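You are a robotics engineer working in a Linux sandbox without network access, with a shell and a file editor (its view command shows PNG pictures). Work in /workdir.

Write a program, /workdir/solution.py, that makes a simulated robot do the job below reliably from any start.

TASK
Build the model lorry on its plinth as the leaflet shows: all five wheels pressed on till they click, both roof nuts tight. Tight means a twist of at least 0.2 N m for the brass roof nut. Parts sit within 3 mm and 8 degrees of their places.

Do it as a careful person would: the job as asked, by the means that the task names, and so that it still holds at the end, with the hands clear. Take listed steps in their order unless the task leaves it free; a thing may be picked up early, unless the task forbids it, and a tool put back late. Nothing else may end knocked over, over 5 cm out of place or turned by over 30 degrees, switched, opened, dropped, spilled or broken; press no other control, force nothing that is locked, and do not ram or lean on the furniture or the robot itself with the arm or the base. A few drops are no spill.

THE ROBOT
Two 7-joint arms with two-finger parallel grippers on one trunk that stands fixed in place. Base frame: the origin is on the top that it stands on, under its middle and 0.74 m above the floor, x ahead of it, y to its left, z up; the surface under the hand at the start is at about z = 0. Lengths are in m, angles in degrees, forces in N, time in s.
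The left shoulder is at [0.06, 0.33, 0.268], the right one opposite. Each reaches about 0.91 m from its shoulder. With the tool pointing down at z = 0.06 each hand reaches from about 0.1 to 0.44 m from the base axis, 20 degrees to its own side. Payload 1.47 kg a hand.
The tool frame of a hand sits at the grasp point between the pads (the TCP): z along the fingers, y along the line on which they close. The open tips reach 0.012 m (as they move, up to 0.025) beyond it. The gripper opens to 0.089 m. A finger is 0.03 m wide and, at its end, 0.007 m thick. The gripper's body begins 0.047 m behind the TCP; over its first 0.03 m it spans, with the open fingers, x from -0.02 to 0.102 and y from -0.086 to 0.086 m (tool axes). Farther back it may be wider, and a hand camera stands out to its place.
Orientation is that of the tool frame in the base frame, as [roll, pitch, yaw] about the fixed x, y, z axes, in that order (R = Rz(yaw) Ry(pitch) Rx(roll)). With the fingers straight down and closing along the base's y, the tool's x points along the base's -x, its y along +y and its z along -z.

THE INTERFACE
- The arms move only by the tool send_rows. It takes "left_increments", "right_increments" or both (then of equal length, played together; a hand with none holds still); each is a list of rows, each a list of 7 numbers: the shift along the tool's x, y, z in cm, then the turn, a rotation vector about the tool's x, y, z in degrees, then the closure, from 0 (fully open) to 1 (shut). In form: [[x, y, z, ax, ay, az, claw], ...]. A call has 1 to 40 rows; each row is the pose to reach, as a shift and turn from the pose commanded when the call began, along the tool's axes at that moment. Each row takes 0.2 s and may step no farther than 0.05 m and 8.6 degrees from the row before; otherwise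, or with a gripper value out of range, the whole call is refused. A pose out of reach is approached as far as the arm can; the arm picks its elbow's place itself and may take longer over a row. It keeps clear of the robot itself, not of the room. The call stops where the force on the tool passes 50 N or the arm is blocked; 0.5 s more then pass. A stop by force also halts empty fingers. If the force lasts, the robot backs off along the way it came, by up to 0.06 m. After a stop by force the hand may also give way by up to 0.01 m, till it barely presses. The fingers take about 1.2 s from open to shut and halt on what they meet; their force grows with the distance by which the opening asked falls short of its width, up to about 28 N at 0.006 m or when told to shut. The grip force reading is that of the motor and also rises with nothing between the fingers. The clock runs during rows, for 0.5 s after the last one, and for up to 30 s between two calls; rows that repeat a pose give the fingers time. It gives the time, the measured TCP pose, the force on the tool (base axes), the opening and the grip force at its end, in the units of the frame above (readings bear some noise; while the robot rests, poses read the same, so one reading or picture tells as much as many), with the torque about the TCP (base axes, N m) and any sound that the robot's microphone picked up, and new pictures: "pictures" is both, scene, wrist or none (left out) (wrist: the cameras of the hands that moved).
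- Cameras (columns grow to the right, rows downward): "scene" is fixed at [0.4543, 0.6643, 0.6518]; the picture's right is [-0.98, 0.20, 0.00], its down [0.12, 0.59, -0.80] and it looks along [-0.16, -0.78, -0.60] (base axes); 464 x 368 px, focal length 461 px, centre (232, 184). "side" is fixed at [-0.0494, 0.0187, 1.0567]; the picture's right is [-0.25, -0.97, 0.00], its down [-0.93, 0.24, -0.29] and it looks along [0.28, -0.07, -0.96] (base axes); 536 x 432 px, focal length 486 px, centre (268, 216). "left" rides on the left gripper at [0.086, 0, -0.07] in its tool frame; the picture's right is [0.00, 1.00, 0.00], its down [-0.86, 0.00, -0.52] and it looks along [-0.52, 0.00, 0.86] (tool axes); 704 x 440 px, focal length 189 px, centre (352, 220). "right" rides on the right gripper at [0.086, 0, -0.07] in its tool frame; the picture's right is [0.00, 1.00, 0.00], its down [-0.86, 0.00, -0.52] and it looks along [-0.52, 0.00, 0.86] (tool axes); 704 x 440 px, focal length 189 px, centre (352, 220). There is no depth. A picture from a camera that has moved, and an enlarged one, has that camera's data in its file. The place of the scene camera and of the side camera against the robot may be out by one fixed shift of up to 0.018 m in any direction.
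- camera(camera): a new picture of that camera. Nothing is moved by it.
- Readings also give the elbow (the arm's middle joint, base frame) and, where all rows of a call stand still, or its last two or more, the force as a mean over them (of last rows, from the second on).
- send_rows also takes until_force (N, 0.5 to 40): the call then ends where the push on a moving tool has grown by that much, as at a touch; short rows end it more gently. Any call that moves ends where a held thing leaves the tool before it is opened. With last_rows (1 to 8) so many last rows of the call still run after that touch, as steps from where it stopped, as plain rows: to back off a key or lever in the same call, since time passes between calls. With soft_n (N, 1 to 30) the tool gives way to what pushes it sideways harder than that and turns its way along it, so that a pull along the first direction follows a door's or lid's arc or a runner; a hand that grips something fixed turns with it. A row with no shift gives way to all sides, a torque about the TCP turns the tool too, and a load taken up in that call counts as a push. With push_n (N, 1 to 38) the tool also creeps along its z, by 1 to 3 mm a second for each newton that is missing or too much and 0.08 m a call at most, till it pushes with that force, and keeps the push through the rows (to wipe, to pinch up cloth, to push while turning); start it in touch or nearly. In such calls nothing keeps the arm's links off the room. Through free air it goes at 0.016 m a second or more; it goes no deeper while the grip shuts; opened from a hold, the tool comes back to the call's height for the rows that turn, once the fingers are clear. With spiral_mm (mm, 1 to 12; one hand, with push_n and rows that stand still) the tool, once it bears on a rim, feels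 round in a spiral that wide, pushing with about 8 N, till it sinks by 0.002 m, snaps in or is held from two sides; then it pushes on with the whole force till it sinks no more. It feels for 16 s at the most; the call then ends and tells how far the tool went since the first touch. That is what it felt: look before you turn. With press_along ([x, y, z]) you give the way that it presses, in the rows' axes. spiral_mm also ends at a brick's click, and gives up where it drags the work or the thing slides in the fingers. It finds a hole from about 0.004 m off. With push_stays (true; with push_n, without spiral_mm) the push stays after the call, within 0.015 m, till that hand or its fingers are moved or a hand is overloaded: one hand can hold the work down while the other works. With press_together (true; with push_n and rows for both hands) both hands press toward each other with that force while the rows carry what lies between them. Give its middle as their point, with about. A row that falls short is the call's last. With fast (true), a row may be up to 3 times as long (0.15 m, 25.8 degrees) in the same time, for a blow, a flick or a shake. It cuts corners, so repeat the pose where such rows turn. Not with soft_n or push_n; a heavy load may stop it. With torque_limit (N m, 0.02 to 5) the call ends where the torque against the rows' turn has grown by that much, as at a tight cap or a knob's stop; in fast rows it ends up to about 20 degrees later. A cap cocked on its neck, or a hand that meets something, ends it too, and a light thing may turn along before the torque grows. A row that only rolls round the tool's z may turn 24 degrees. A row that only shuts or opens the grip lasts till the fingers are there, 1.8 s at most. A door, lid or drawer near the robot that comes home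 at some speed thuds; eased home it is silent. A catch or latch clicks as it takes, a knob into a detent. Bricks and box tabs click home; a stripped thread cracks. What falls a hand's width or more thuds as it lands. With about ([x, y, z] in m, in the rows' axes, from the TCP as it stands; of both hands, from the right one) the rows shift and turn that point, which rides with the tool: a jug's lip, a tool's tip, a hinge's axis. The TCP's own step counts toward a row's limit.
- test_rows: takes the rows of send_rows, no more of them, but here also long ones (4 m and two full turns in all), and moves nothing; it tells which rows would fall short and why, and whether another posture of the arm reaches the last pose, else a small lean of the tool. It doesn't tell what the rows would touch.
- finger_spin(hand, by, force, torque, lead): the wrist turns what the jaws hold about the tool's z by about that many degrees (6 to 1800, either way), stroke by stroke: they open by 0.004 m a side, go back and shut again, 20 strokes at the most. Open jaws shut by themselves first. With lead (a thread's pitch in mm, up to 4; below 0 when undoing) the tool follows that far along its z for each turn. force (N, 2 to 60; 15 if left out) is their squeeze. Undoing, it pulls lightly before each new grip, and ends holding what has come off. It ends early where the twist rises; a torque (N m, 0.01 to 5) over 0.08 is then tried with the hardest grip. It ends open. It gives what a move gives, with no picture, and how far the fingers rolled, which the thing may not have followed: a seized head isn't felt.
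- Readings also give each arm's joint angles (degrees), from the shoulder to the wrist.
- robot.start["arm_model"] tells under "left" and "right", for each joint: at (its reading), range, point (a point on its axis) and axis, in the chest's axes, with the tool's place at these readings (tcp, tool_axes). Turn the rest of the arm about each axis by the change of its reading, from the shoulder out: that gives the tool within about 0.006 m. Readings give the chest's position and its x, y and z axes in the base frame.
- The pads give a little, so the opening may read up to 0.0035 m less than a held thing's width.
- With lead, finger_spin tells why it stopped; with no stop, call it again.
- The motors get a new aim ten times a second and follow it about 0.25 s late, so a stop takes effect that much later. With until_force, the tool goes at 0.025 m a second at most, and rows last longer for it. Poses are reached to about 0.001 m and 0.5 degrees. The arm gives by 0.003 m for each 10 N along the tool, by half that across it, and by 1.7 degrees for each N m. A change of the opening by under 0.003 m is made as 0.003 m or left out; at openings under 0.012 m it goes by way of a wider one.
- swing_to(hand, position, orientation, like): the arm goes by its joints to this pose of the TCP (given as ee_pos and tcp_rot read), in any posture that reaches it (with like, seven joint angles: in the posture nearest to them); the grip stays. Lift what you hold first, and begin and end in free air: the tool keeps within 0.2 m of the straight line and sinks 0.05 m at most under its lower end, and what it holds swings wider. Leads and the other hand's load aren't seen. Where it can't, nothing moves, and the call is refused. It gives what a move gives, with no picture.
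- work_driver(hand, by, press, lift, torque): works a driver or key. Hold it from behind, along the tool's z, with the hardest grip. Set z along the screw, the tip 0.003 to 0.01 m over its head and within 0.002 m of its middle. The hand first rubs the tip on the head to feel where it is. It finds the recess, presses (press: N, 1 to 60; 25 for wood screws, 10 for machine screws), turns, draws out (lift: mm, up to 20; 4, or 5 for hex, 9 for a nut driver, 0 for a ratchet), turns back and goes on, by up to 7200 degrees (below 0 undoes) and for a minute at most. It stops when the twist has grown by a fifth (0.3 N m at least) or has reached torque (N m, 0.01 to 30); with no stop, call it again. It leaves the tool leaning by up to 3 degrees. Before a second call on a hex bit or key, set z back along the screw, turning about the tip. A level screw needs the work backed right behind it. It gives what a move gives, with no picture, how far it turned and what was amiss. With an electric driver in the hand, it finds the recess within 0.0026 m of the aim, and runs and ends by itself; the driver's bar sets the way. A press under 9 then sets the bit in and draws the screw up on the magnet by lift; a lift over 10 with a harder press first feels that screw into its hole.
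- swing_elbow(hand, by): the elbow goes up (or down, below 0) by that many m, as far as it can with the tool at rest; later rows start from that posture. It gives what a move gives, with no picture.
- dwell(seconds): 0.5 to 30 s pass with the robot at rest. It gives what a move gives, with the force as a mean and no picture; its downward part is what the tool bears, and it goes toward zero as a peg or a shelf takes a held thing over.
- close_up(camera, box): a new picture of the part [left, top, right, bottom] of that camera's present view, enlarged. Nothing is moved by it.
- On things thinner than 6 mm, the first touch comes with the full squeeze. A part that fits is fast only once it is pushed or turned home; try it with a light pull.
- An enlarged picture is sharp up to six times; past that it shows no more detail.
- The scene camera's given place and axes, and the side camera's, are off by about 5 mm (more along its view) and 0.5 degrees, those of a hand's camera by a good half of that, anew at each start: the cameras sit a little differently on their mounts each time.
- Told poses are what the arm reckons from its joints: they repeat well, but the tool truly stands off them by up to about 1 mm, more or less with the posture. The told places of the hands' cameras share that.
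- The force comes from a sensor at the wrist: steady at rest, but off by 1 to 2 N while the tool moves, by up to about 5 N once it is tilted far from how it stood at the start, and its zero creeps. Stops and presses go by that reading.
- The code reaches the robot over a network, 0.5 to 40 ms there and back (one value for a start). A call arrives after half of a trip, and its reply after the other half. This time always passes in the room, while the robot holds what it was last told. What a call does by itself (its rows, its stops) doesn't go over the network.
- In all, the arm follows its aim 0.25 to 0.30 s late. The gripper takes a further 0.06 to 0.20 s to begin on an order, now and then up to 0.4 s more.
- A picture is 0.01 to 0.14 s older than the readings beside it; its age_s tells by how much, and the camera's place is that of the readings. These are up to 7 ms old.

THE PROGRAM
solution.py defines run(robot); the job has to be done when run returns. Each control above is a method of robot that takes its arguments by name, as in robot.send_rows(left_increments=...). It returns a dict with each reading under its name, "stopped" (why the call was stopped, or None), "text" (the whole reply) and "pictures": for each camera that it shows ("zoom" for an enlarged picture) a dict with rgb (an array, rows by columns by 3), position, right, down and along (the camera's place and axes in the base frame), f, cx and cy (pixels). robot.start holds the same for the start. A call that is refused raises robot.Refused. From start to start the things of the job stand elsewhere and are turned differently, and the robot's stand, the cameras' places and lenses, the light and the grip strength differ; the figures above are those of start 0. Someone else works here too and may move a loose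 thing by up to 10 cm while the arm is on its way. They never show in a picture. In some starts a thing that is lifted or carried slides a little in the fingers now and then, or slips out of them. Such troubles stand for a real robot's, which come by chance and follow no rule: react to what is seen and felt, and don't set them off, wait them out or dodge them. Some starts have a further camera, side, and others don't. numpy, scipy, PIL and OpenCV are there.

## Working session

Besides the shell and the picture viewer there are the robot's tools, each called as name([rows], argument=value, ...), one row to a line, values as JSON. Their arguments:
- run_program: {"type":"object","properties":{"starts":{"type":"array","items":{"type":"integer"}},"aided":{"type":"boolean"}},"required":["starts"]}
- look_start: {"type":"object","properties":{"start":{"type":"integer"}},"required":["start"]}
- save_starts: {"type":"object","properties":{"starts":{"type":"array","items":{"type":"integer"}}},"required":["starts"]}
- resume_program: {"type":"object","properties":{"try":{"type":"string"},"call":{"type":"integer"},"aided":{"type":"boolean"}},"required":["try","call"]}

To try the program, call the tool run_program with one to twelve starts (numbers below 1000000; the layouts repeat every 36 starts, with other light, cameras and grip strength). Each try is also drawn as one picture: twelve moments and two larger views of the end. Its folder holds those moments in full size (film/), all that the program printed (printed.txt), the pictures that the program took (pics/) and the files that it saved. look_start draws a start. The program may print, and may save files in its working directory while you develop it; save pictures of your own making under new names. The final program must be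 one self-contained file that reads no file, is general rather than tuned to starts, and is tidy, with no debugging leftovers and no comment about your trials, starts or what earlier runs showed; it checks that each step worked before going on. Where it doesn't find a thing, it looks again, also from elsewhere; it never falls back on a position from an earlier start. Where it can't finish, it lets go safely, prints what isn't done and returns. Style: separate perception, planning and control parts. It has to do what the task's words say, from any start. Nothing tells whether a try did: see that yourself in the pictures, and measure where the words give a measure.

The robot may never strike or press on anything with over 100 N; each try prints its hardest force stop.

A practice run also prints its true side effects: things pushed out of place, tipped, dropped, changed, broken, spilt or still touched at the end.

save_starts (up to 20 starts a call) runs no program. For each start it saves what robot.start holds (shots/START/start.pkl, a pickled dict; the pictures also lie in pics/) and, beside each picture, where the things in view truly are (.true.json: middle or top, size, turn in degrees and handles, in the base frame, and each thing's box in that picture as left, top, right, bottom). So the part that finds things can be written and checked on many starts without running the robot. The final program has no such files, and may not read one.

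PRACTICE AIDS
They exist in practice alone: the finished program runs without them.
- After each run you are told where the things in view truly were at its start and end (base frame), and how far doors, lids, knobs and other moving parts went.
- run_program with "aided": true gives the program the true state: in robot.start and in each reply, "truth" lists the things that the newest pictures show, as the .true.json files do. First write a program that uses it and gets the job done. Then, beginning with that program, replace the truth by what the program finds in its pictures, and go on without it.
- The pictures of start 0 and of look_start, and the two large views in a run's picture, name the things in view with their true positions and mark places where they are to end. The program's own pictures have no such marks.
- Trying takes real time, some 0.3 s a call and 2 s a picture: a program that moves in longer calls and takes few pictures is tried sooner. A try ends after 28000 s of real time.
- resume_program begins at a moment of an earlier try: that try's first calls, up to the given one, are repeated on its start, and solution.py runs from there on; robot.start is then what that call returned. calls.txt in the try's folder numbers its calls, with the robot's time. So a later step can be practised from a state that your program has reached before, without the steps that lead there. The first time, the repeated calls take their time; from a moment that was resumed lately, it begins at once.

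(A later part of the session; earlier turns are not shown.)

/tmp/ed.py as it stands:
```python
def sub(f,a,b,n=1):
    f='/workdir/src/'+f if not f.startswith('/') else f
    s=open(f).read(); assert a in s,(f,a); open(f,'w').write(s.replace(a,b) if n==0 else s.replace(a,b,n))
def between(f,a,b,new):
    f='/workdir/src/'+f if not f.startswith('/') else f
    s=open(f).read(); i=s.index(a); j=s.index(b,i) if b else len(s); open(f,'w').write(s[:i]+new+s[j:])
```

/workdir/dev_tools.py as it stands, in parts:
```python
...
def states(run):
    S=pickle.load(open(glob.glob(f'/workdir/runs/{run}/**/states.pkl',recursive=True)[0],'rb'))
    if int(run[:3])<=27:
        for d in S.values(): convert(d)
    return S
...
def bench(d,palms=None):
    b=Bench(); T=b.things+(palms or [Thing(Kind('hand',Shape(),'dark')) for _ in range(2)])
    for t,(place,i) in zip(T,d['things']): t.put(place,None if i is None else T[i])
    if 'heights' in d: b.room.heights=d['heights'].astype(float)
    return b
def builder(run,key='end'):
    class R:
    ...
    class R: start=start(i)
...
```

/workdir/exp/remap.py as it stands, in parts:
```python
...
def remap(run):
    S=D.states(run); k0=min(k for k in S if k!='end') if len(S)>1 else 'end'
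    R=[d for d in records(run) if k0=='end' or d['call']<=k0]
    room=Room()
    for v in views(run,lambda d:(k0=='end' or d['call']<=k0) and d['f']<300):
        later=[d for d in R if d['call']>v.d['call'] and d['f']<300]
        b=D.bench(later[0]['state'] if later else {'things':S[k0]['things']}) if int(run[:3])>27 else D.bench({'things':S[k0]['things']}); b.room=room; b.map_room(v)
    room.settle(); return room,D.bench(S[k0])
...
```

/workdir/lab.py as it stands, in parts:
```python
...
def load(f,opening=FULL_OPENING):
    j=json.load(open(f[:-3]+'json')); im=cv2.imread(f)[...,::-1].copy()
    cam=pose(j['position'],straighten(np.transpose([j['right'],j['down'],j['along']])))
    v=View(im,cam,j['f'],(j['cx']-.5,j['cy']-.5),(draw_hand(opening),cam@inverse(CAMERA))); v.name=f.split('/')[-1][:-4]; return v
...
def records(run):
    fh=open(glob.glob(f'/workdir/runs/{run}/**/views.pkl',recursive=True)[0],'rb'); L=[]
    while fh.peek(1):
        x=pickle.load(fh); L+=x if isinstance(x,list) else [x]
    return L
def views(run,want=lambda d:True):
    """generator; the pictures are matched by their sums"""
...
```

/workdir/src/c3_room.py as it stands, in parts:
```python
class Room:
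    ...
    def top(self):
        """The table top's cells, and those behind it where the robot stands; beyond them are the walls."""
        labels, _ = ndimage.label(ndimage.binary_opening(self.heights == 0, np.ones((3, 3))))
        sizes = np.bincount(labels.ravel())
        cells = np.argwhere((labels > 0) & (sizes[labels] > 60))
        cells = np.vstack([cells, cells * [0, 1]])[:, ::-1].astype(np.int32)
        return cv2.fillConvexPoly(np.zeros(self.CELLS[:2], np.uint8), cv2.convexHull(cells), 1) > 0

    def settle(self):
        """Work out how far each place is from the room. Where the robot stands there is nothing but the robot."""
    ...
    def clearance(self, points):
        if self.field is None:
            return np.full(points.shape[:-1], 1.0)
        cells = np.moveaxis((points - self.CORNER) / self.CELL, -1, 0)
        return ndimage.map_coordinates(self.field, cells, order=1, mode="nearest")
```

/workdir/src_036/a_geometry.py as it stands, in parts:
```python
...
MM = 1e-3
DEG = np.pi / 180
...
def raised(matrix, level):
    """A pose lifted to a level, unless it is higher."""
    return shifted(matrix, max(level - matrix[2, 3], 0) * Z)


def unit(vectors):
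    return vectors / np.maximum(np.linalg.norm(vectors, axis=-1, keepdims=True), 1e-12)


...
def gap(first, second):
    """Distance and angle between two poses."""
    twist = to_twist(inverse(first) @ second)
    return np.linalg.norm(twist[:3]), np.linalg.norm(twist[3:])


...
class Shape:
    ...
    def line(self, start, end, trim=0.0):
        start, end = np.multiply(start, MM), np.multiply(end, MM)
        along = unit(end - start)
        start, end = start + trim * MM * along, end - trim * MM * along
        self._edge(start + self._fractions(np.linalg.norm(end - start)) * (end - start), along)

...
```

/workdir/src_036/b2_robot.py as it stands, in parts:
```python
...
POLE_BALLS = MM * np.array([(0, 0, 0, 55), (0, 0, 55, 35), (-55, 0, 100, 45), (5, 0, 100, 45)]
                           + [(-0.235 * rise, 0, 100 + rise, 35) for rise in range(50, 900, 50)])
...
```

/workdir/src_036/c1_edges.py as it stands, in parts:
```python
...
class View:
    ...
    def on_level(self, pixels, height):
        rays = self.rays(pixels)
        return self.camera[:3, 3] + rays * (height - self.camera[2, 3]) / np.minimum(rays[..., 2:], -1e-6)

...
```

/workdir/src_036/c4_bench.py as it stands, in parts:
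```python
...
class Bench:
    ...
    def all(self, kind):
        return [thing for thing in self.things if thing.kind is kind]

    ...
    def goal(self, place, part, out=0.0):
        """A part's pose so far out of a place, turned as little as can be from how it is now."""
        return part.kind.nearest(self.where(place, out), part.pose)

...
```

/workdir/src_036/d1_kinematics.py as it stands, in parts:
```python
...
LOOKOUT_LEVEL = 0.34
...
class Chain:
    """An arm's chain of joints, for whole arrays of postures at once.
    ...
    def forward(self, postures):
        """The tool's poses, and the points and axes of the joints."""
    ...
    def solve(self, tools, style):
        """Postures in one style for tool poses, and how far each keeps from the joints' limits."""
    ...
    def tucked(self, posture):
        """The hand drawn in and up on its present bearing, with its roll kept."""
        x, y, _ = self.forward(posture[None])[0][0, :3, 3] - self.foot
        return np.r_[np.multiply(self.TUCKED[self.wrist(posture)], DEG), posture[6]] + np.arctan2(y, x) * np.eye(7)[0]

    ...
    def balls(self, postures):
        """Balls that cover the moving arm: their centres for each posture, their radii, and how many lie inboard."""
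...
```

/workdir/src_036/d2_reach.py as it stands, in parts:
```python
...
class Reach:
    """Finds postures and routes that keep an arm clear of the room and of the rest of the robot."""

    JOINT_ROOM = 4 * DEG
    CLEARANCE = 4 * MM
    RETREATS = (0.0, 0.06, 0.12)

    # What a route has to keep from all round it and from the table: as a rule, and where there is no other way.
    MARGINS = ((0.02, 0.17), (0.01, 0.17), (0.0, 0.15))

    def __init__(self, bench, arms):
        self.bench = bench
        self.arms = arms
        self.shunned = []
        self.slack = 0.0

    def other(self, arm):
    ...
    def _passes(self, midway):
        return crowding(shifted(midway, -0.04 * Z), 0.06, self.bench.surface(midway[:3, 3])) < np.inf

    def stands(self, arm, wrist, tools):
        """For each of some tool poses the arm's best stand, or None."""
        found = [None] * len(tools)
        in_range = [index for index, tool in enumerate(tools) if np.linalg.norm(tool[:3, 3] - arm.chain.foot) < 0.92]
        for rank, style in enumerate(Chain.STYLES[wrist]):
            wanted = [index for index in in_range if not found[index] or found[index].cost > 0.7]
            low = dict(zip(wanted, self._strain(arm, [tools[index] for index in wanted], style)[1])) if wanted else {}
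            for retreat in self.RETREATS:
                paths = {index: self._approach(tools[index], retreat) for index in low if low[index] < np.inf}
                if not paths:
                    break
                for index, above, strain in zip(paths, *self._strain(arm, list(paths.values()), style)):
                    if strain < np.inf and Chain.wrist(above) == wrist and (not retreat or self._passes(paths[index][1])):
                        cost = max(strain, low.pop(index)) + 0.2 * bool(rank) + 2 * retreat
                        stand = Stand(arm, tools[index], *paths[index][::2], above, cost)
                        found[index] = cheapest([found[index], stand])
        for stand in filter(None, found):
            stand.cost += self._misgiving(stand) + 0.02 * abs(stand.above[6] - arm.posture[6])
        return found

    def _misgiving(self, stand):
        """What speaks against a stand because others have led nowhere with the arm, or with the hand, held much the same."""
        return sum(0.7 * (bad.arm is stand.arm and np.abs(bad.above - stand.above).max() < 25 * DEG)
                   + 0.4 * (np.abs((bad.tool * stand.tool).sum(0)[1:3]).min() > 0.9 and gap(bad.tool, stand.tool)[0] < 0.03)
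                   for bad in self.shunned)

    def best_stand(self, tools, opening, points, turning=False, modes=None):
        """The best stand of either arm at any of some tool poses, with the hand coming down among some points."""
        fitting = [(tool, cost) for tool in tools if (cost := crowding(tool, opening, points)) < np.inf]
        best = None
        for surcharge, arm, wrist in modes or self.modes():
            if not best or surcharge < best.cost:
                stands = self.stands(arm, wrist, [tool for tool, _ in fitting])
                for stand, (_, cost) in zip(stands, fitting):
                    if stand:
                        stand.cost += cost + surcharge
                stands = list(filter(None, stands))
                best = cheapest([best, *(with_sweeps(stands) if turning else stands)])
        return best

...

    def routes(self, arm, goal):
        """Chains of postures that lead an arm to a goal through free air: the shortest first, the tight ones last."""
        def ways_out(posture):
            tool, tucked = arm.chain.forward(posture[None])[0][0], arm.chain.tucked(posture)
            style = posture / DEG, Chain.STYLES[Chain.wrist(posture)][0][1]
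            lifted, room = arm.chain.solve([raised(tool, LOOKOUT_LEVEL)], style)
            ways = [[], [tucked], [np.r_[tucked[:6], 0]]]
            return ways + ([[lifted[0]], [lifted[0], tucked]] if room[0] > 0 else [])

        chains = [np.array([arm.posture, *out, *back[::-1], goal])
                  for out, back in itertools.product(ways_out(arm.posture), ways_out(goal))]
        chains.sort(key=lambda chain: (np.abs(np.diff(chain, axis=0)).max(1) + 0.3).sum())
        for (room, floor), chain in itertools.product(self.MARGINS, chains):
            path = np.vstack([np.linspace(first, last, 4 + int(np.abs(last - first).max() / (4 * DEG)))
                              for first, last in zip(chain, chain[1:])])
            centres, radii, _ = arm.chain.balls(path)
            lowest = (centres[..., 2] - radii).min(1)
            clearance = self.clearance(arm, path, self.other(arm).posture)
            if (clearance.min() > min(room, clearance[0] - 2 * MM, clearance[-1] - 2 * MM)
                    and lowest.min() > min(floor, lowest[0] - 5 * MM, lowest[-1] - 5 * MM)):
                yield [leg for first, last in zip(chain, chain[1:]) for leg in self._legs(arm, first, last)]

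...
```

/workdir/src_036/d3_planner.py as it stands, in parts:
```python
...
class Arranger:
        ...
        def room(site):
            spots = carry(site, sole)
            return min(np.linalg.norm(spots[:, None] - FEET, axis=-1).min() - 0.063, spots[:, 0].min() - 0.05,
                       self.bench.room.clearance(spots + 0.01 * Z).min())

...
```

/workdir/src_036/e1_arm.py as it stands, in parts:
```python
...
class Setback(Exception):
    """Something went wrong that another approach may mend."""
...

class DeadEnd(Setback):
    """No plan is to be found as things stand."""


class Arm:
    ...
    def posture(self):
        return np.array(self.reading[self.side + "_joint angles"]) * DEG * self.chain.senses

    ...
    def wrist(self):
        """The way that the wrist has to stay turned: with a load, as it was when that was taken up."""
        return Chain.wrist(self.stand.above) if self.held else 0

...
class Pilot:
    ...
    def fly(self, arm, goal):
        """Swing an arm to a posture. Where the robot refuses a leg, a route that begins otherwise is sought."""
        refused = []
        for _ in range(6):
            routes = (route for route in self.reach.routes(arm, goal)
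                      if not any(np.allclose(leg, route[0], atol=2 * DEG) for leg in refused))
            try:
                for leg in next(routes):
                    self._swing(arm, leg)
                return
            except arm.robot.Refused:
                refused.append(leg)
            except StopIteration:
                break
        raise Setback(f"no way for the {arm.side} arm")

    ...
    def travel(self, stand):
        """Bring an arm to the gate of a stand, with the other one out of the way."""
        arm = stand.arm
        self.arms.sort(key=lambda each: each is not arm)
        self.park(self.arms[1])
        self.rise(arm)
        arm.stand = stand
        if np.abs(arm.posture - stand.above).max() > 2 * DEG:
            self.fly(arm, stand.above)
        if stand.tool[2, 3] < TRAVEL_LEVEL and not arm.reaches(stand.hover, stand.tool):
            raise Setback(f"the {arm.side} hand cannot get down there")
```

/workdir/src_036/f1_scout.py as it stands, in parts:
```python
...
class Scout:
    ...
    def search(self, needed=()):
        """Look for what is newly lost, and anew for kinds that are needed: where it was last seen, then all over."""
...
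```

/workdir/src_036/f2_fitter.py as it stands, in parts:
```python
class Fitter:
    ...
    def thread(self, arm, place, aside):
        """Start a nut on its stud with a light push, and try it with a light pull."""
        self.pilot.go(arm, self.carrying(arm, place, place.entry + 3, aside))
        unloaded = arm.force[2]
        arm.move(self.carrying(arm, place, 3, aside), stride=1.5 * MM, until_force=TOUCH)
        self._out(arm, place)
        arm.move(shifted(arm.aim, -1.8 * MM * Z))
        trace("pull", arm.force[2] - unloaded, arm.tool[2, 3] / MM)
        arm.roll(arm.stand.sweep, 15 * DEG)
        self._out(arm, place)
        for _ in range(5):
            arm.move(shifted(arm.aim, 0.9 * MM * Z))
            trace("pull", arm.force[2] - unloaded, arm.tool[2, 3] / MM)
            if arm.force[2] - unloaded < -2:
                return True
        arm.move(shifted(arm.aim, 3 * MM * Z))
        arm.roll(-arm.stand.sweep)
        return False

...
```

View /workdir/v/m.png

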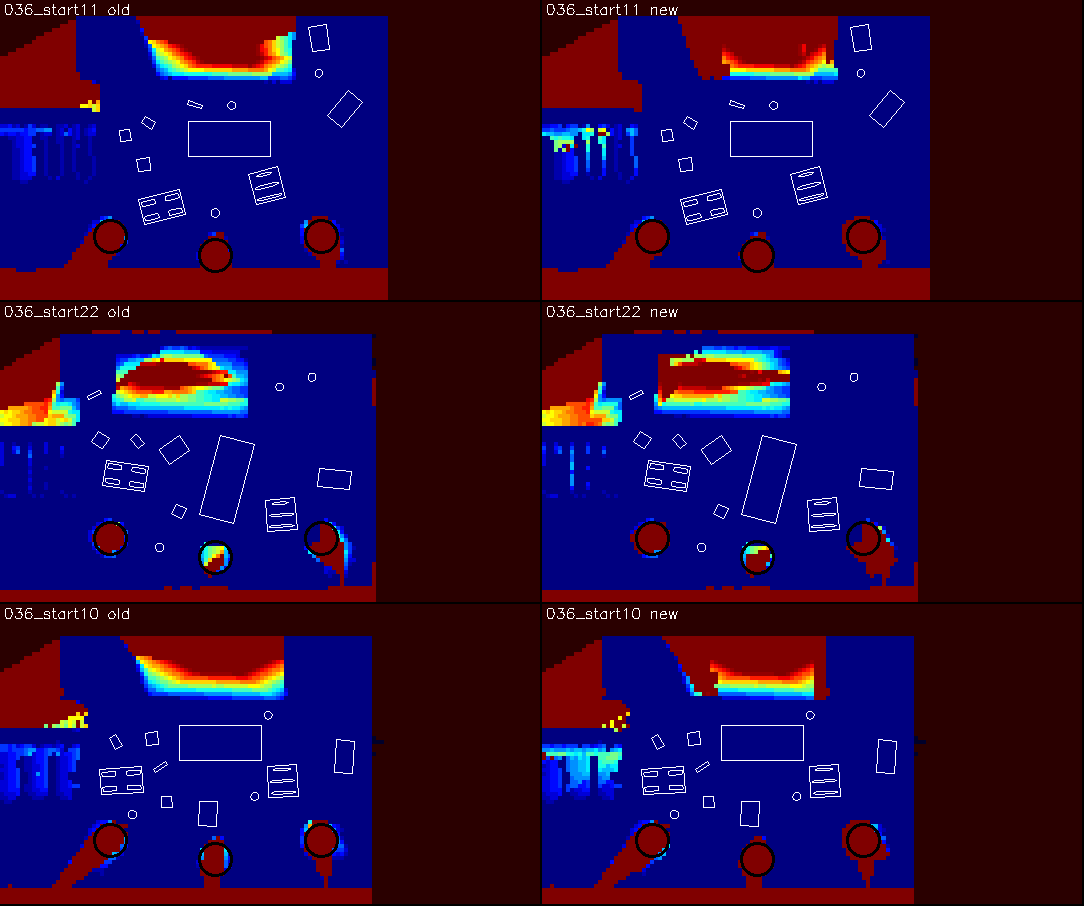

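```bash
cd /workdir && cat > exp/t.py <<'EOF'
from lab import *
import dev_tools as D
for run in sys.argv[1:]:
    S=D.states(run); k0=min(k for k in S if k!='end')
    for v in views(run,lambda d:d['call']<=k0 and d['f']<300):
        px=np.argwhere(v.open_table)[:,::-1]; P=v.on_level(px,0); P=P[(P[:,0]>.15)&(P[:,0]<.5)&(unit(P-v.camera[:3,3])[:,2]<-.4)]
        if len(P) and P[:,1].min()<-.45:
            ys=[P[(P[:,0]>x)&(P[:,0]<x+.05),1].min(initial=0) for x in np.arange(.15,.5,.05)]
            print(run,v.name,v.camera[:3,3].round(2),np.round(ys,3))
EOF
OMP_NUM_THREADS=1 timeout 500 python -m exp.t 036_start22 036_start10; grep -h "ram\|hit\|lean\|forearm\|elbow" runs/036_start10/*.txt | head; ls runs/036_start10
```

```text
036_start22 022_left [0.36 0.14 0.41] [-0.501 -0.501 -0.5   -0.501 -0.501 -0.5   -0.499]
036_start22 030_right [ 0.3  -0.42  0.41] [-0.498 -0.496 -0.497 -0.497 -0.496 -0.497 -0.497]
036_start22 034_right [ 0.39 -0.33  0.41] [-0.496 -0.496 -0.496 -0.496 -0.497 -0.497 -0.497]
036_start22 037_right [ 0.3  -0.24  0.41] [-0.495 -0.492 -0.492 -0.492 -0.491 -0.494 -0.494]
036_start22 040_right [ 0.47 -0.07  0.41] [-0.492 -0.492 -0.492 -0.492 -0.492 -0.493 -0.432]
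036_start22 042_right [ 0.58 -0.12  0.41] [-0.422 -0.327 -0.494 -0.494 -0.495 -0.496 -0.496]
036_start22 045_right [ 0.53 -0.23  0.41] [-0.498 -0.498 -0.488 -0.468 -0.448 -0.427 -0.407]
036_start22 051_left [ 0.26 -0.19  0.41] [-0.498 -0.498 -0.498 -0.498 -0.497 -0.497 -0.497]
036_start22 058_left [ 0.09 -0.22  0.41] [-0.494 -0.494 -0.494 -0.494 -0.494 -0.493 -0.493]
036_start22 061_left [ 0.24 -0.19  0.41] [-0.407 -0.495 -0.495 -0.495 -0.495 -0.494 -0.494]
036_start22 066_left [ 0.36 -0.23  0.41] [-0.494 -0.467 -0.44  -0.415 -0.388 -0.361 -0.336]
036_start22 068_left [ 0.39 -0.12  0.41] [-0.498 -0.498 -0.498 -0.498 -0.498 -0.498 -0.498]
036_start22 072_left [ 0.24 -0.03  0.41] [-0.498 -0.498 -0.498 -0.498 -0.498 -0.497 -0.497]
036_start22 080_left [ 0.08 -0.07  0.41] [-0.493 -0.492 -0.492 -0.492 -0.492 -0.492 -0.491]
036_start22 090_left [0.58 0.17 0.41] [-0.506 -0.505 -0.505 -0.505 -0.479 -0.454 -0.428]
036_start22 095_left [0.53 0.28 0.41] [-0.502 -0.501 -0.501 -0.501 -0.502 -0.502 -0.502]
036_start22 099_left [0.5  0.38 0.41] [-0.495 -0.494 -0.495 -0.495 -0.494 -0.494 -0.495]
036_start10 023_left [0.36 0.14 0.41] [-0.488 -0.488 -0.488 -0.488 -0.49  -0.491 -0.491]
036_start10 032_right [ 0.3  -0.25  0.41] [-0.493 -0.493 -0.491 -0.491 -0.491 -0.491 -0.491]
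036_start10 036_right [ 0.38 -0.33  0.41] [-0.495 -0.494 -0.494 -0.494 -0.495 -0.495 -0.495]
036_start10 038_right [ 0.3  -0.42  0.41] [-0.496 -0.496 -0.495 -0.495 -0.495 -0.497 -0.496]
036_start10 045_right [ 0.62 -0.03  0.41] [-0.493 -0.493 -0.492 -0.493 -0.494 -0.494 -0.494]
036_start10 048_right [ 0.32 -0.41  0.41] [-0.496 -0.496 -0.496 -0.496 -0.496 -0.496 -0.497]
35    ! swing_to stopped (right hand): the arm was blocked (forearm on something outside); the commanded pose is now the measur None
41   plan wheel [266. 252.  25.] to chassis w 43.3 tip [ 0. -7. -6.] total 1.24 right lean 15 [  65   39    0   65   13   84 -121] cost 0.26 ret 0.00 sweep 0
52   put right lean 15 [  29    3    0  115    7   75 -154] cost 0.66 ret 0.00 sweep 0
67   put right lean 21 [ 29   2   0 116  10  80 -64] cost 0.31 ret 0.00 sweep 0
81   plan wheel [261. 328.  26.] to chassis w 43.3 tip [ 0. -8.  8.] total 1.18 right lean 0 [72 55  0 38  0 87 69] cost 0.53 ret 0.00 sweep 0
92   put right lean 0 [  43  -26    0  145    0   61 -137] cost 0.48 ret 0.00 sweep 0
94    ! swing_to stopped (right hand): the arm was blocked (forearm on something outside); the commanded pose is now the measur None
94 SETBACK the right arm was stopped: stopped (right hand): the arm was blocked (forearm on something outside); the commanded pose is now the measured one
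94   put right lean 0 [  43  -26    0  145    0   61 -137] cost 1.51 ret 0.00 sweep 0
108   put left lean 21 [-65   3   0 120  25  50  10] cost 0.18 ret 0.00 sweep 0
calls.txt
film
film.png
first.pkl
log.txt
pics
printed.txt
solution.py
states.pkl
views.pkl
```

```bash
cd /workdir && cat > exp/t.py <<'EOF'
from lab import *
import dev_tools as D
for run in sys.argv[1:]:
    L=open(f'runs/{run}/log.txt').read().split('\n')
    for l in L:
        if 'SETBACK' in l and ('stopped' in l or 'blocked' in l):
            k=int(l.split()[0])
            if k not in D.states(run): continue
            b=D.builder(run,k); a=b.arms[0]
            c,r,_=a.chain.balls(a.posture[None]); old=b.bench.room.clearance(c[0])-r
            b.bench.room.heights=pickle.load(open(f'/tmp/heights_{run}.pkl','rb')); b.bench.room.settle(); new=b.bench.room.clearance(c[0])-r; i=new.argmin()
            print(run,k,l[20:100],'| ball',i,(c[0,i]/MM).round(),'old %.0f new %.0f'%(old.min()/MM,new[i]/MM),(a.posture/DEG).round())
EOF
OMP_NUM_THREADS=1 timeout 500 python -m exp.t 036_start22 036_start10 036_start11
```

```text
036_start22 304  hand did not arrive: stopped in row 2 (left hand): the force on the tool change | ball 12 [492. 413.  83.] old -9 new -9 [  6.  13.   0. 133.   0.  35. 161.]
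036_start22 416  hand did not arrive: stopped in row 2 (left hand): the force on the tool change | ball 21 [438. 306. 118.] old 3 new -1 [  3.  -7.   1. 163.   1.  24.  38.]
036_start22 425  hand did not arrive: stopped in row 2 (left hand): the force on the tool change | ball 14 [397. 403. 104.] old 3 new 3 [   5.   -7.   -1.  162.   -0.   24. -142.]
036_start22 464 t arm was stopped: stopped (right hand): the arm was blocked (upper arm on somet | ball 3 [  59. -419.  552.] old 1 new 1 [ 91. -28.   3. 122.   1.  86. 124.]
036_start22 477 t arm was stopped: stopped (right hand): the arm was blocked (upper arm on somet | ball 3 [  59. -418.  552.] old 2 new 2 [ 91. -27.   4. 122.   1.  86.  78.]
036_start22 744 t arm was stopped: stopped (right hand): the force on the tool passed its limit  | ball 21 [529. -30. 324.] old 38 new 14 [ 29.  -2.   3. 117.   4.  63.  -1.]
036_start22 767 t hand did not arrive: stopped in row 7 (right hand): the force on the tool pass | ball 0 [  70. -316.  369.] old 114 new 114 [ 54.  10.  11. 122.  -3.  47. -38.]
036_start10 94  arm was stopped: stopped (right hand): the arm was blocked (forearm on somethin | ball 2 [  38. -423.  558.] old -3 new -3 [  38.  -26.    5.  144.    2.   61. -138.]
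036_start10 110 t arm was stopped: stopped (right hand): the arm was blocked (forearm on somethi | ball 10 [429. 330. 815.] old 228 new 228 [  1. -30.  -0.  79.  -1.  61. -88.]
036_start11 235 t hand did not arrive: stopped in row 2 (right hand): the force on the tool chan | ball 14 [ 459. -125.  131.] old 68 new 67 [ 25.   9.   2. 129.  11.  61. -67.]
036_start11 244 t hand did not arrive: stopped in row 2 (right hand): the force on the tool chan | ball 13 [ 460. -126.  131.] old 67 new 66 [ 26.   9.   1. 129.  12.  61. 113.]
036_start11 256  hand did not arrive: stopped in row 2 (left hand): the force on the tool change | ball 14 [ 460. -127.  131.] old 67 new 66 [ -48.   36.   -0.   88.  -16.   71. -129.]
036_start11 265  hand did not arrive: stopped in row 2 (left hand): the force on the tool change | ball 13 [ 460. -127.  130.] old 67 new 65 [-48.  36.  -1.  89. -15.  70.  51.]
036_start11 274  hand did not arrive: stopped in row 2 (left hand): the force on the tool change | ball 13 [ 460. -127.  129.] old 66 new 65 [-48.  36.  -2.  88. -15.  70.  51.]
036_start11 705 t hand did not arrive: stopped in row 5 (right hand): the force on the tool pass | ball 21 [496. 159. 230.] old 73 new 14 [ 49.  22.  -0. 102.  -2.  54.   6.]
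036_start11 711 t hand did not arrive: stopped in row 5 (right hand): the force on the tool pass | ball 14 [486.  85. 183.] old 56 new 35 [ 48.  25.   2. 104.  -2.  50. -24.]
036_start11 717 t hand did not arrive: stopped in row 5 (right hand): the force on the tool pass | ball 14 [487. 112. 183.] old 60 new 29 [ 48.  24.   1. 104.   1.  51. -57.]
036_start11 886  hand did not arrive: stopped in row 5 (left hand): the force on the tool passed | ball 17 [472.  94. 213.] old 71 new 40 [-34.   5.   2. 132.   0.  43. 147.]
036_start11 892  hand did not arrive: stopped in row 5 (left hand): the force on the tool passed | ball 19 [496. 158. 269.] old 45 new -3 [-25.  13.   6. 122. -32.  63. 135.]
036_start11 898  hand did not arrive: stopped in row 5 (left hand): the force on the tool passed | ball 13 [488. 130. 176.] old 61 new 28 [-26.  -1.   3. 142. -52.  37. 109.]
036_start11 904  hand did not arrive: stopped in row 5 (left hand): the force on the tool passed | ball 13 [462. 152. 174.] old 85 new 53 [-41.  -5.   7. 150. -63.  15.  86.]
036_start11 918  hand did not arrive: stopped in row 5 (left hand): the force on the tool passed | ball 9 [501.  87. 352.] old 64 new 32 [ 117.  -36. -135.   99.  150.  -57.  113.]
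036_start11 954  hand did not arrive: stopped in row 5 (left hand): the force on the tool passed | ball 17 [470.  95. 215.] old 74 new 42 [-30.   4.  -2. 133.  -1.  42. 149.]
```

```bash
cd /workdir
grep -v measure runs/036_start51/log.txt | awk '/no way/{c++} c<4' | tail -22 | cut -c1-260; echo; grep -n "cannot get\|no way\|REFUSED\|   ?" runs/036_start22/log.txt | head -12 | cut -c1-420; grep -c "no way\|cannot get" runs/036_*/log.txt
```

```text
160   put left lean 21 [-83 -11   0 134  25  57  -7] cost 0.16 ret 0.00 sweep 0
173    ! send_rows None snap
174   squeezed 54.7 1 [ 0.8 -0.1  1. ]
177   released out 0.1 aside 0.7 turn 0.1
177 STEP 3 wheel clock 248.7 real 606
177   plan wheel [222. 318.  25.] to chassis w 43.3 tip [ 0. -8.  8.] total 1.62 right lean 0 [70 49  0 48  0 83 84] cost 1.05 ret 0.06 sweep 0
180 SETBACK no way for the right arm
180   plan wheel [222. 318.  25.] to chassis w 43.3 tip [ 0. -8.  8.] total 2.57 right lean 0 [70 49  0 48  0 83 84] cost 2.15 ret 0.06 sweep 0
180 SETBACK no way for the right arm
180   plan wheel [222. 318.  25.] to chassis w 43.3 tip [ 0. -3.  9.] total 2.87 right lean 30 [  64   49    0   51   29   87 -105] cost 1.17 ret 0.00 sweep 0
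191     grip 43.5 (43.3) 26.7
192   put right lean 30 [  38   -5    0  126   18   84 -148] cost 0.62 ret 0.00 sweep 0
203     out 9.7 aside 0.7 turn 0.4 F [-0.2 -1.  -0.5] 
207   released out 5.3 aside 0.7 turn 0.7
207   put left lean 21 [-57   4   0 116 -18  73  40] cost 0.17 ret 0.00 sweep 0
220    ! send_rows None snap
221   squeezed 54.7 1 [-1.7  0.5  1.8]
224   released out 0.1 aside 0.6 turn 0.1
224 STEP 4 clockwork unit clock 332.9 real 760
224   plan clockwork unit [ 29. 210.  18.] to TABLE [ 450. -337.    0.] w 33.8 tip [  0. -11.  18.] total 6.90 left lean 45 [-143  -30    0  152   25   96   30] cost 3.01 ret 0.06 sweep 0
225 SETBACK no way for the left arm
225   plan clockwork unit [ 29. 210.  18.] to TABLE [ 450. -337.    0.] w 33.8 tip [  0. -11.  18.] total 8.00 left lean 45 [-143  -30    0  152   25   96   30] cost 4.11 ret 0.06 sweep 0

158:369    REFUSED swing_to [  70.    6.   -0.  127. -115.   24.  130.] it found no way there; nothing moved
196:455    REFUSED swing_to [ 93.   6.   0. 113.   0.  61. 153.] it found no way there; nothing moved
197:456    REFUSED swing_to [ 93.   6.   0. 113.   0.  61. 153.] it found no way there; nothing moved
198:457    REFUSED swing_to [ 93.   6.   0. 113.   0.  61. 153.] it found no way there; nothing moved
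199:458    REFUSED swing_to [ 93.   6.   0. 113.   0.  61. 153.] it found no way there; nothing moved
200:459    REFUSED swing_to [ 93.   6.   0. 113.   0.  61. 153.] it found no way there; nothing moved
201:460    REFUSED swing_to [ 93.   6.   0. 113.   0.  61. 153.] it found no way there; nothing moved
202:460 SETBACK no way for the right arm
204:462    ? right hand would fall short: row 4, 5, 6, 7 (row 4: the arm would meet the other arm; short by 0.017 m and 0.0 degrees; no clear posture reaches the last pose from here; it does with the tool turned by [13.0, -8.0, 0.0] degrees about the base axes)
205:462 SETBACK the right hand cannot get down there
210:467    ? right hand would fall short: row 5, 6, 7 (row 5: the arm would meet the other arm; short by 0.013 m and 0.0 degrees; no clear posture reaches the last pose from here; it does with the tool turned by [8.0, 13.0, 0.0] degrees about the base axes)
211:467 SETBACK the right hand cannot get down there
runs/036_start10/log.txt:0
runs/036_start11/log.txt:0
runs/036_start22/log.txt:33
runs/036_start37/log.txt:1
runs/036_start38/log.txt:0
runs/036_start43/log.txt:0
runs/036_start45/log.txt:0
runs/036_start5/log.txt:1
runs/036_start51/log.txt:26
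runs/036_start60/log.txt:19
runs/036_start63/log.txt:1
runs/036_start69/log.txt:0
```

```bash
cd /workdir && grep -v measure runs/036_start60/log.txt | grep -B3 "no way\|cannot get" | head -30 | cut -c1-300; cat > exp/t.py <<'EOF'
from lab import *
import dev_tools as D
run,k=sys.argv[1],int(sys.argv[2])
b=D.builder(run,k); a=b.arms[0]; R=b.reach; goal=a.stand.above
print((a.posture/DEG).round(),(goal/DEG).round(),(R.other(a).posture/DEG).round())
def why(q):
    other=R.other(a).chain; c,r,inb=a.chain.balls(q[None]); oc,orr,_=other.balls(R.other(a).posture[None])
    out={'room':(b.bench.room.clearance(c[0])-r)}
    for n,balls,f in (('pole',POLE_BALLS,0),('ocol',other.column,0),('oarm',np.c_[oc[0],orr],0),('own',a.chain.column,inb)):
        g=(np.linalg.norm(c[0][:,None]-balls[:,:3],axis=-1)-balls[:,3]).min(1)-r; g[:f]=1; out[n]=g
    n=min(out,key=lambda n:out[n].min()); return n,int(out[n].argmin()),round(out[n].min()/MM)
t=a.chain.tucked(goal)
for nm,(p,q) in dict(direct=(a.posture,goal),totuck=(a.posture,t),fromtuck=(t,goal)).items():
    print(nm,[why(x) for x in np.linspace(p,q,12)])
EOF
OMP_NUM_THREADS=1 timeout 500 python -m exp.t 036_start51 225;  OMP_NUM_THREADS=1 timeout 500 python -m exp.t 036_start51 180
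```

```text
93   released out 0.1 aside 0.6 turn 0.2
93 STEP 1 wheel clock 141.0 real 453
93   plan wheel rack [ 97. 188.   6.] to TABLE [123. 161.   0.] w 80.0 tip [4. 0. 6.] total 2.51 left lean 15 [ -10  -36  -49  145  163  -73 -131] cost 1.67 ret 0.00 sweep 0
98    REFUSED swing_to [  10.  -36.   49.  145. -163.  -73.  131.] it found no way there; nothing moved
99    REFUSED swing_to [  10.  -36.   49.  145. -163.  -73.  131.] it found no way there; nothing moved
100    REFUSED swing_to [  10.  -36.   49.  145. -163.  -73.  131.] it found no way there; nothing moved
101    REFUSED swing_to [  10.  -36.   49.  145. -163.  -73.  131.] it found no way there; nothing moved
102    REFUSED swing_to [  10.  -36.   49.  145. -163.  -73.  131.] it found no way there; nothing moved
103    REFUSED swing_to [  10.  -36.   49.  145. -163.  -73.  131.] it found no way there; nothing moved
103 SETBACK no way for the left arm
--
251   plan wheel [122. 223.  26.] to chassis w 43.3 tip [0. 6. 3.] total 3.34 left lean 47 [-37 -15   0 140 -15 100 143] cost 1.35 ret 0.06 sweep 0
262     grip 43.6 (43.3) 26.5
263   put left lean 45 [ -75   50    0   51   23  119 -148] cost 1.12 ret 0.00 sweep 0
264    REFUSED swing_to [ 75.  50.  -0.  51. -23. 119. 148.] it found no way there; nothing moved
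264    REFUSED swing_to [ 55.  17.   1.  96.  -4. 109.   2.] it found no way there; nothing moved
--
279   put left lean 45 [ -75   50    0   51   22  119 -148] cost 3.22 ret 0.00 sweep 0
286 SETBACK the left hand did not arrive: stopped in row 2 (left hand): the force on the tool changed by as much as was asked; the commanded pose now lies on the row's line, as far along as the tool got
286   put left lean 47 [-37 -15   0 140 -15 100 142] cost 1.46 ret 0.06 sweep 0
287    REFUSED swing_to [  37.  -15.   -0.  140.   15.  100. -142.] it found no way there; nothing moved
288    REFUSED swing_to [  37.  -15.   -0.  140.   15.  100. -142.] it found no way there; nothing moved
--
370     out 0.8 aside 0.2 turn 0.2 F [ 0.2 -0.1  1.5] touch
373   released out 0.2 aside 0.1 turn 0.4
373   plan wheel [ 73. 150.  26.] to TABLE [325. 175.  22.] w 43.3 tip [ 0. -1.  3.] total 3.60 right lean 30 [  75    7    0  114   31   69 -117] cost 1.24 ret 0.00 sweep 0
374    REFUSED swing_to [  75.    7.    0.  114.   31.   69. -117.] it found no way there; nothing moved
375    REFUSED swing_to [  75.    7.    0.  114.   31.   69. -117.] it found no way there; nothing moved
376    REFUSED swing_to [  75.    7.    0.  114.   31.   69. -117.] it found no way there; nothing moved
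377    REFUSED swing_to [  75.    7.    0.  114.   31.   69. -117.] it found no way there; nothing moved
[-53.   4.  -4. 116. -18.  73.  40.] [-143.  -30.    0.  152.   25.   96.   30.] [   2.  -30.   -1.   80.   -2.   60. -142.]
direct [('room', 13, 116), ('ocol', 21, 83), ('ocol', 21, 63), ('pole', 14, 38), ('pole', 14, 2), ('pole', 16, -17), ('pole', 18, -41), ('pole', 20, -73), ('pole', 20, -34), ('pole', 13, 3), ('pole', 13, 20), ('own', 14, 28)]
totuck [('room', 13, 116), ('ocol', 21, 99), ('ocol', 21, 72), ('ocol', 21, 56), ('ocol', 21, 51), ('ocol', 21, 59), ('pole', 14, 34), ('pole', 14, 10), ('pole', 14, -12), ('pole', 14, -28), ('pole', 16, -32), ('pole', 10, -41)]
fromtuck [('pole', 10, -41), ('pole', 18, -44), ('pole', 18, -44), ('pole', 20, -43), ('pole', 20, -33), ('pole', 20, -20), ('pole', 13, -13), ('pole', 13, -5), ('pole', 13, 7), ('pole', 13, 21), ('pole', 13, 29), ('own', 14, 28)]
[ -1. -30.   0.  80.   1.  60.  31.] [70. 49.  0. 48.  0. 83. 84.] [ -0. -30.  -0.  80.   0.  60.  -6.]
direct [('room', 2, 26), ('room', 2, 18), ('room', 2, 20), ('room', 10, 9), ('room', 21, -18), ('room', 21, -34), ('room', 21, -33), ('room', 21, -16), ('room', 21, 16), ('room', 21, 62), ('pole', 4, 101), ('ocol', 17, 59)]
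totuck [('room', 2, 26), ('room', 2, 15), ('room', 2, 5), ('room', 2, -4), ('room', 2, -11), ('room', 2, -16), ('room', 2, -21), ('room', 2, -23), ('room', 2, -24), ('room', 2, -24), ('room', 2, -22), ('room', 2, -18)]
fromtuck [('room', 2, -18), ('room', 2, 15), ('room', 2, 49), ('room', 1, 74), ('room', 0, 87), ('room', 0, 99), ('ocol', 10, 101), ('ocol', 10, 89), ('ocol', 17, 83), ('ocol', 17, 70), ('ocol', 17, 62), ('ocol', 17, 59)]
```

```bash
cd /workdir && cat > exp/t.py <<'EOF'
from lab import *
import dev_tools as D
def why(b,a,q):
    R=b.reach; other=R.other(a).chain; c,r,inb=a.chain.balls(q[None]); oc,orr,_=other.balls(Chain.PARKED[None]); out={}
    for n,balls,f in (('pole',POLE_BALLS,0),('ocol',other.column,0),('oarm',np.c_[oc[0],orr],0),('own',a.chain.column,inb)):
        g=(np.linalg.norm(c[0][:,None]-balls[:,:3],axis=-1)-balls[:,3])-r[:,None]; g[:f]=1; i,j=np.unravel_index(g.argmin(),g.shape); out[n]=(round(g.min()/MM),int(i),int(j))
    return out
ok={n:[] for n in ('pole','ocol','oarm','own')}
for f in sorted(glob.glob('runs/03[456]_*/log.txt')):
    run=f.split('/')[1]
    try: b=D.builder(run,min(k for k in D.states(run) if k!='end'))
    except Exception as e: continue
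    arms={a.side:a for a in b.arms}; side=None; seen=set()
    for l in open(f):
        m=re.search(r'(left|right) lean',l)
        if m: side=m.group(1)
        if 'REFUSED swing_to' in l and side and 'no way there' in l:
            q=np.array(re.findall(r'-?\d+\.',l[l.index('['):l.index(']')]),float)*DEG*arms[side].chain.senses
            if tuple(q) in seen: continue
            seen.add(tuple(q)); w=why(b,arms[side],q); n=min(w,key=lambda n:w[n][0])
            print(run,l.split()[0],side,(q/DEG).round().astype(int),n,w[n], 'ocol',w['ocol'] if n!='ocol' and w['ocol'][0]<40 else '')
    if int(run[:3])>=36:
      for d in records(run):
        w=why(b,arms[d['side']],d['posture'])
        for n in w: ok[n].append((*w[n],run[4:],d['call']))
for n in ok: print(n,sorted(ok[n])[:14])
EOF
OMP_NUM_THREADS=1 timeout 560 python -m exp.t
```

```text
034_start22 82 right [  0 -30   0  80   0  60 -75] pole (170, 4, 12) ocol 
034_start6 254 right [137 -26 -66 140 163   5 169] ocol (108, 10, 5) ocol 
034_start6 254 right [136 -24 -44 122 163 -77   0] own (62, 21, 6) ocol 
034_start6 254 right [126 -29 -47 126 163 -16 175] ocol (107, 10, 6) ocol 
034_start6 254 right [136 -24 -44 122 163 -77 169] pole (97, 21, 8) ocol 
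034_start6 254 right [ 136  -24  -44  122  163  -77 -125] pole (98, 13, 8) ocol 
035_start22 398 right [ 93   5   0 114   0  61 153] ocol (11, 13, 6) ocol 
035_start22 614 right [ 64 -13   0 112   0  81 -90] ocol (169, 21, 6) ocol 
035_start22 620 right [ 64 -13   0 112   0  81   0] ocol (188, 13, 6) ocol 
035_start22 628 right [ 64 -13   0 112   0  81  90] ocol (202, 11, 6) ocol 
036_start22 369 left [ -70    6    0  127  115   24 -130] ocol (60, 14, 6) ocol 
036_start22 455 right [ 93   6   0 113   0  61 153] ocol (6, 13, 6) ocol 
036_start22 489 right [  58    2   40  122  -17   49 -117] pole (19, 9, 9) ocol (20, 17, 6)
036_start22 899 right [ 62   1   2 113  -4  88  -4] ocol (175, 21, 6) ocol 
036_start22 910 right [ 91  -7   0 122 -62  79 113] pole (60, 9, 10) ocol 
036_start22 919 right [ 63   1   2 113  -4  88  -4] ocol (167, 21, 6) ocol 
036_start5 182 right [ 22 -31 -15 145  83  15 -23] own (131, 8, 6) ocol 
036_start60 98 left [ -10  -36  -49  145  163  -73 -131] own (4, 17, 6) ocol 
036_start60 264 left [ -75   50    0   51   23  119 -148] pole (47, 2, 9) ocol 
036_start60 264 left [-55  17  -1  96   4 109  -2] pole (153, 2, 11) ocol 
036_start60 287 left [-37 -15   0 140 -15 100 142] own (56, 12, 6) ocol 
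036_start60 374 right [  75    7    0  114   31   69 -117] ocol (4, 14, 6) ocol 
036_start63 377 right [ 77   5   0 116 -26  78 -48] ocol (92, 21, 6) ocol 
pole [(-27, 4, 8, 'start38', 611), (7, 3, 9, 'start45', 647), (13, 4, 9, 'start38', 684), (17, 13, 6, 'start22', 498), (26, 2, 9, 'start5', 804), (29, 9, 6, 'start22', 501), (31, 3, 9, 'start5', 1114), (33, 21, 3, 'start51', 72), (36, 9, 6, 'start63', 372), (36, 20, 7, 'start60', 129), (37, 21, 3, 'start51', 75), (38, 4, 10, 'start60', 343), (38, 4, 10, 'start60', 344), (38, 4, 10, 'start60', 350)]
ocol [(4, 20, 6, 'start22', 364), (8, 14, 6, 'start60', 364), (8, 14, 6, 'start60', 365), (9, 17, 6, 'start10', 132), (9, 17, 6, 'start43', 210), (10, 14, 6, 'start10', 523), (11, 13, 6, 'start60', 51), (11, 21, 5, 'start22', 501), (11, 21, 5, 'start22', 603), (11, 21, 6, 'start22', 600), (13, 17, 5, 'start43', 213), (13, 17, 6, 'start22', 221), (14, 17, 5, 'start10', 135), (15, 20, 6, 'start38', 174)]
oarm [(49, 21, 0, 'start22', 50), (49, 21, 0, 'start22', 51), (50, 21, 0, 'start11', 678), (50, 21, 0, 'start11', 679), (50, 21, 0, 'start11', 680), (50, 21, 0, 'start11', 681), (50, 21, 0, 'start22', 992), (50, 21, 0, 'start22', 993), (50, 21, 0, 'start22', 994), (50, 21, 0, 'start22', 1084), (50, 21, 0, 'start22', 1085), (50, 21, 0, 'start22', 1167), (50, 21, 0, 'start22', 1168), (51, 20, 2, 'start60', 121)]
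own [(6, 8, 6, 'start5', 159), (6, 13, 5, 'start45', 122), (6, 17, 6, 'start38', 479), (8, 14, 6, 'start60', 107), (11, 8, 6, 'start5', 1081), (11, 17, 5, 'start38', 482), (12, 17, 5, 'start69', 398), (12, 21, 5, 'start38', 369), (14, 17, 6, 'start60', 390), (15, 8, 6, 'start60', 110), (15, 21, 6, 'start63', 60), (16, 8, 6, 'start5', 162), (16, 10, 5, 'start38', 528), (17, 13, 4, 'start5', 407)]
```

```bash
cd /workdir && cat > /tmp/e.py <<'EOF'
import sys; sys.path.insert(0,'/workdir')
from ed import *
between('d2_reach.py','    def routes(self, arm, goal):',None,'')
s=open('/workdir/src/d2_reach.py').read().rstrip('\n')+'\n'+'''

class Router:
    """Finds ways through free air from an arm's present posture to a goal."""

    # What a route has to keep from all round it and from the table: as a rule, and where there is no other way.
    MARGINS = ((0.02, 0.17), (0.011, 0.17), (0.005, 0.15))

    def __init__(self, reach, arm, goal):
        self.reach, self.arm, self.chain = reach, arm, arm.chain
        self.ends = np.array([arm.posture, goal])
        self.at_ends = self._figures(self.ends)

    def routes(self):
        """Lists of postures to swing to in turn: the short and usual ones first, the tight ones last."""
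        for margins, ways in itertools.product(self.MARGINS, (self._usual, self._detours)):
            chains = [np.array([self.ends[0], *vias, self.ends[1]]) for vias in ways(margins)]
            for chain in sorted(chains, key=lambda chain: (np.abs(np.diff(chain, axis=0)).max(1) + 0.3).sum())[:300]:
                if self._passable(chain, margins):
                    yield [leg for first, last in zip(chain, chain[1:]) for leg in self._legs(first, last)]

    def _usual(self, _margins):
        """Ways by lifting the hand, or by drawing it in, at either end."""
        def ways_out(posture):
            tool, tucked = self.chain.forward(posture[None])[0][0], self.chain.tucked(posture)
            style = posture / DEG, Chain.STYLES[Chain.wrist(posture)][0][1]
            lifted, room = self.chain.solve([raised(tool, LOOKOUT_LEVEL)], style)
            ways = [[], [tucked], [np.r_[tucked[:6], 0]]]
            return ways + ([[lifted[0]], [lifted[0], tucked]] if room[0] > 0 else [])

        return [out + back[::-1] for out, back in itertools.product(*map(ways_out, self.ends))]

    def _detours(self, margins):
        """Ways by one or two postures drawn at random, with a load kept about as upright as it is at the ends."""
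        random, anchors = np.random.default_rng(0), [*self.ends, *map(self.chain.tucked, self.ends)]
        vias = random.dirichlet([0.4] * 4, 3000) @ anchors + random.normal(0, 22 * DEG, (3000, 7))
        vias = np.clip(vias, self.chain.limits[0] + 6 * DEG, self.chain.limits[1] - 6 * DEG)
        if self.arm.held:
            rising = self.chain.forward(np.vstack([self.ends, vias]))[0][:, 2, 2]
            vias = vias[rising[2:] < max(*rising[:2], -0.87)]
        vias = vias[self._free(vias, margins)][:200]
        out, back = ([via for via in vias if self._passable([end, via], margins)][:60] for end in self.ends)
        return [[first] if (first == last).all() else [first, last] for first in out for last in back]

    def _figures(self, postures):
        """How far the arm keeps from all round it, and from the table."""
        centres, radii, _ = self.chain.balls(postures)
        return self.reach.clearance(self.arm, postures, self.reach.other(self.arm).posture), (centres[..., 2] - radii).min(1)

    def _free(self, postures, margins):
        """Which postures keep the margins. Near an end that does not keep them, less will do."""
        clearance, lowest = self._figures(postures)
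        apart = np.abs(postures[:, None] - self.ends).max(2)
        needed = (self.at_ends[0] - 2 * MM + 10 * MM * apart / (40 * DEG)).min(1)
        return (clearance > np.minimum(needed, margins[0])) & (lowest > min(margins[1], self.at_ends[1].min() - 5 * MM))

    def _passable(self, chain, margins):
        return self._free(np.vstack([np.linspace(first, last, 4 + int(np.abs(last - first).max() / (4 * DEG)))
                                     for first, last in zip(chain, chain[1:])]), margins).all()

    def _legs(self, first, last):
        """A move by the joints, cut into pieces in which the tool keeps near to a straight line."""
        places = self.chain.forward(np.linspace(first, last, 9))[0][:, :3, 3]
        if np.linalg.norm(places - np.linspace(places[0], places[-1], 9), axis=1).max() < 0.12:
            return [last]
        return self._legs(first, (first + last) / 2) + self._legs((first + last) / 2, last)
'''
open('/workdir/src/d2_reach.py','w').write(s)
between('d2_reach.py','    # What a route has to keep from all round it and from the table: as a rule','    def __init__(self, bench, arms):','')
sub('d2_reach.py','"""Finds postures and routes that keep','"""Finds postures that keep')
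sub('d2_reach.py','''        self.shunned = []
''','''        self.shunned = []
        self.barred = []
''')
sub('d2_reach.py','''                    if strain < np.inf and Chain.wrist(above) == wrist and (not retreat or self._passes(paths[index][1])):
''','''                    sound = strain < np.inf and Chain.wrist(above) == wrist and not self._is_barred(arm, above)
                    if sound and (not retreat or self._passes(paths[index][1])):
''')
between('d2_reach.py','    def _misgiving(self, stand):','    def best_stand(','''    def _is_barred(self, arm, above):
        """Whether the arm has found no way to a gate, or down from it, in much the same posture."""
        return any(bad.arm is arm and np.abs(bad.above - above).max() < 15 * DEG for bad in self.barred)

    def _misgiving(self, stand):
        """What speaks against a stand because others have led nowhere with the arm, or with the hand, held much alike."""
        def arm_alike(bad, joints):
            return bad.arm is stand.arm and np.abs(bad.above - stand.above)[:joints].max() < 25 * DEG

        def hand_alike(bad):
            return np.abs((bad.tool * stand.tool).sum(0)[1:3]).min() > 0.9 and gap(bad.tool, stand.tool)[0] < 0.03

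        return (sum(0.7 * arm_alike(bad, 7) + 0.4 * hand_alike(bad) for bad in self.shunned)
                + sum(0.6 * arm_alike(bad, 6) for bad in self.barred))

''')
sub('e1_arm.py','''class DeadEnd(Setback):''','''class Barred(Setback):
    """An arm cannot get to the stand that was planned."""


class DeadEnd(Setback):''')
sub('e1_arm.py','''        for _ in range(6):
            routes = (route for route in self.reach.routes(arm, goal)
''','''        for _ in range(5):
            routes = (route for route in Router(self.reach, arm, goal).routes()
''')
sub('e1_arm.py','raise Setback(f"no way for the {arm.side} arm")','raise Barred(f"no way for the {arm.side} arm")')
sub('e1_arm.py','raise Setback(f"the {arm.side} hand cannot get down there")','raise Barred(f"the {arm.side} hand cannot get down there")')
EOF
python /tmp/e.py && ./mk.sh exp/j0.py && cat > exp/t.py <<'EOF'
from lab import *
import dev_tools as D
for a_ in sys.argv[1:]:
    run,k=a_.split(':'); b=D.builder(run,int(k)); a=b.arms[0]; goal=a.stand.above
    if os.path.exists(f'/tmp/heights_{run}.pkl'): b.bench.room.heights=pickle.load(open(f'/tmp/heights_{run}.pkl','rb')); b.bench.room.settle()
    t0=time.time(); R=Router(b.reach,a,goal); r=next(R.routes(),None)
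    print(a_,(a.posture/DEG).round(),(goal/DEG).round(),R.at_ends[0],'%.1fs'%(time.time()-t0))
    if r is not None:
        print((np.array(r)/DEG).round()); ch=[a.posture]+r
        print('min',[round(R._figures(np.linspace(p,q,30))[0].min()/MM) for p,q in zip(ch,ch[1:])],(a.chain.forward(np.array(r))[0][:,:3,3]).round(2).tolist())
print(a.chain.limits/DEG)
EOF
OMP_NUM_THREADS=1 timeout 500 python -m exp.t 036_start51:225 036_start51:180 036_start10:94 036_start22:464
```

```text
036_start51:225 [-53.   4.  -4. 116. -18.  73.  40.] [-143.  -30.    0.  152.   25.   96.   30.] [0.1155 0.0278] 1.4s
[[ -88.  -44.    6.  122.   -3.  128.   43.]
 [-121.  -51.   -9.  138.    6.   98.   33.]
 [-143.  -30.    0.  152.   25.   96.   30.]]
min [31, 30, 28] [[0.07, 0.22, 0.41], [-0.04, 0.16, 0.34], [0.0, 0.15, 0.21]]
036_start51:180 [ -1. -30.   0.  80.   1.  60.  31.] [70. 49.  0. 48.  0. 83. 84.] [0.0257 0.0592] 1.4s
[[ 28.   8.  29.  84. -11.  78.  63.]
 [ 70.  49.   0.  48.   0.  83.  84.]]
min [24, 59] [[0.41, 0.1, 0.4], [0.29, 0.31, 0.21]]
036_start10:94 [  38.  -26.    5.  144.    2.   61. -138.] [  43.  -26.    0.  145.    0.   61. -137.] [-0.0032 -0.0128] 0.0s
[[  43.  -26.    0.  145.    0.   61. -137.]]
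min [-13] [[0.3, -0.1, 0.21]]
036_start22:464 [ 91. -28.   3. 122.   1.  86. 124.] [  94.    6.    0.  113.    0.   61. -131.] [0.0013 0.007 ] 2.0s
[[  94.  -17.   -2.  105.  -18.  109.    4.]
 [  94.    6.    0.  113.    0.   61. -131.]]
min [1, 7] [[0.13, -0.02, 0.41], [0.02, 0.16, 0.21]]
[[-175. -116. -175.   30. -175.  -95. -175.]
 [ 175.  118.  175.  181.  175.  178.  175.]]
```

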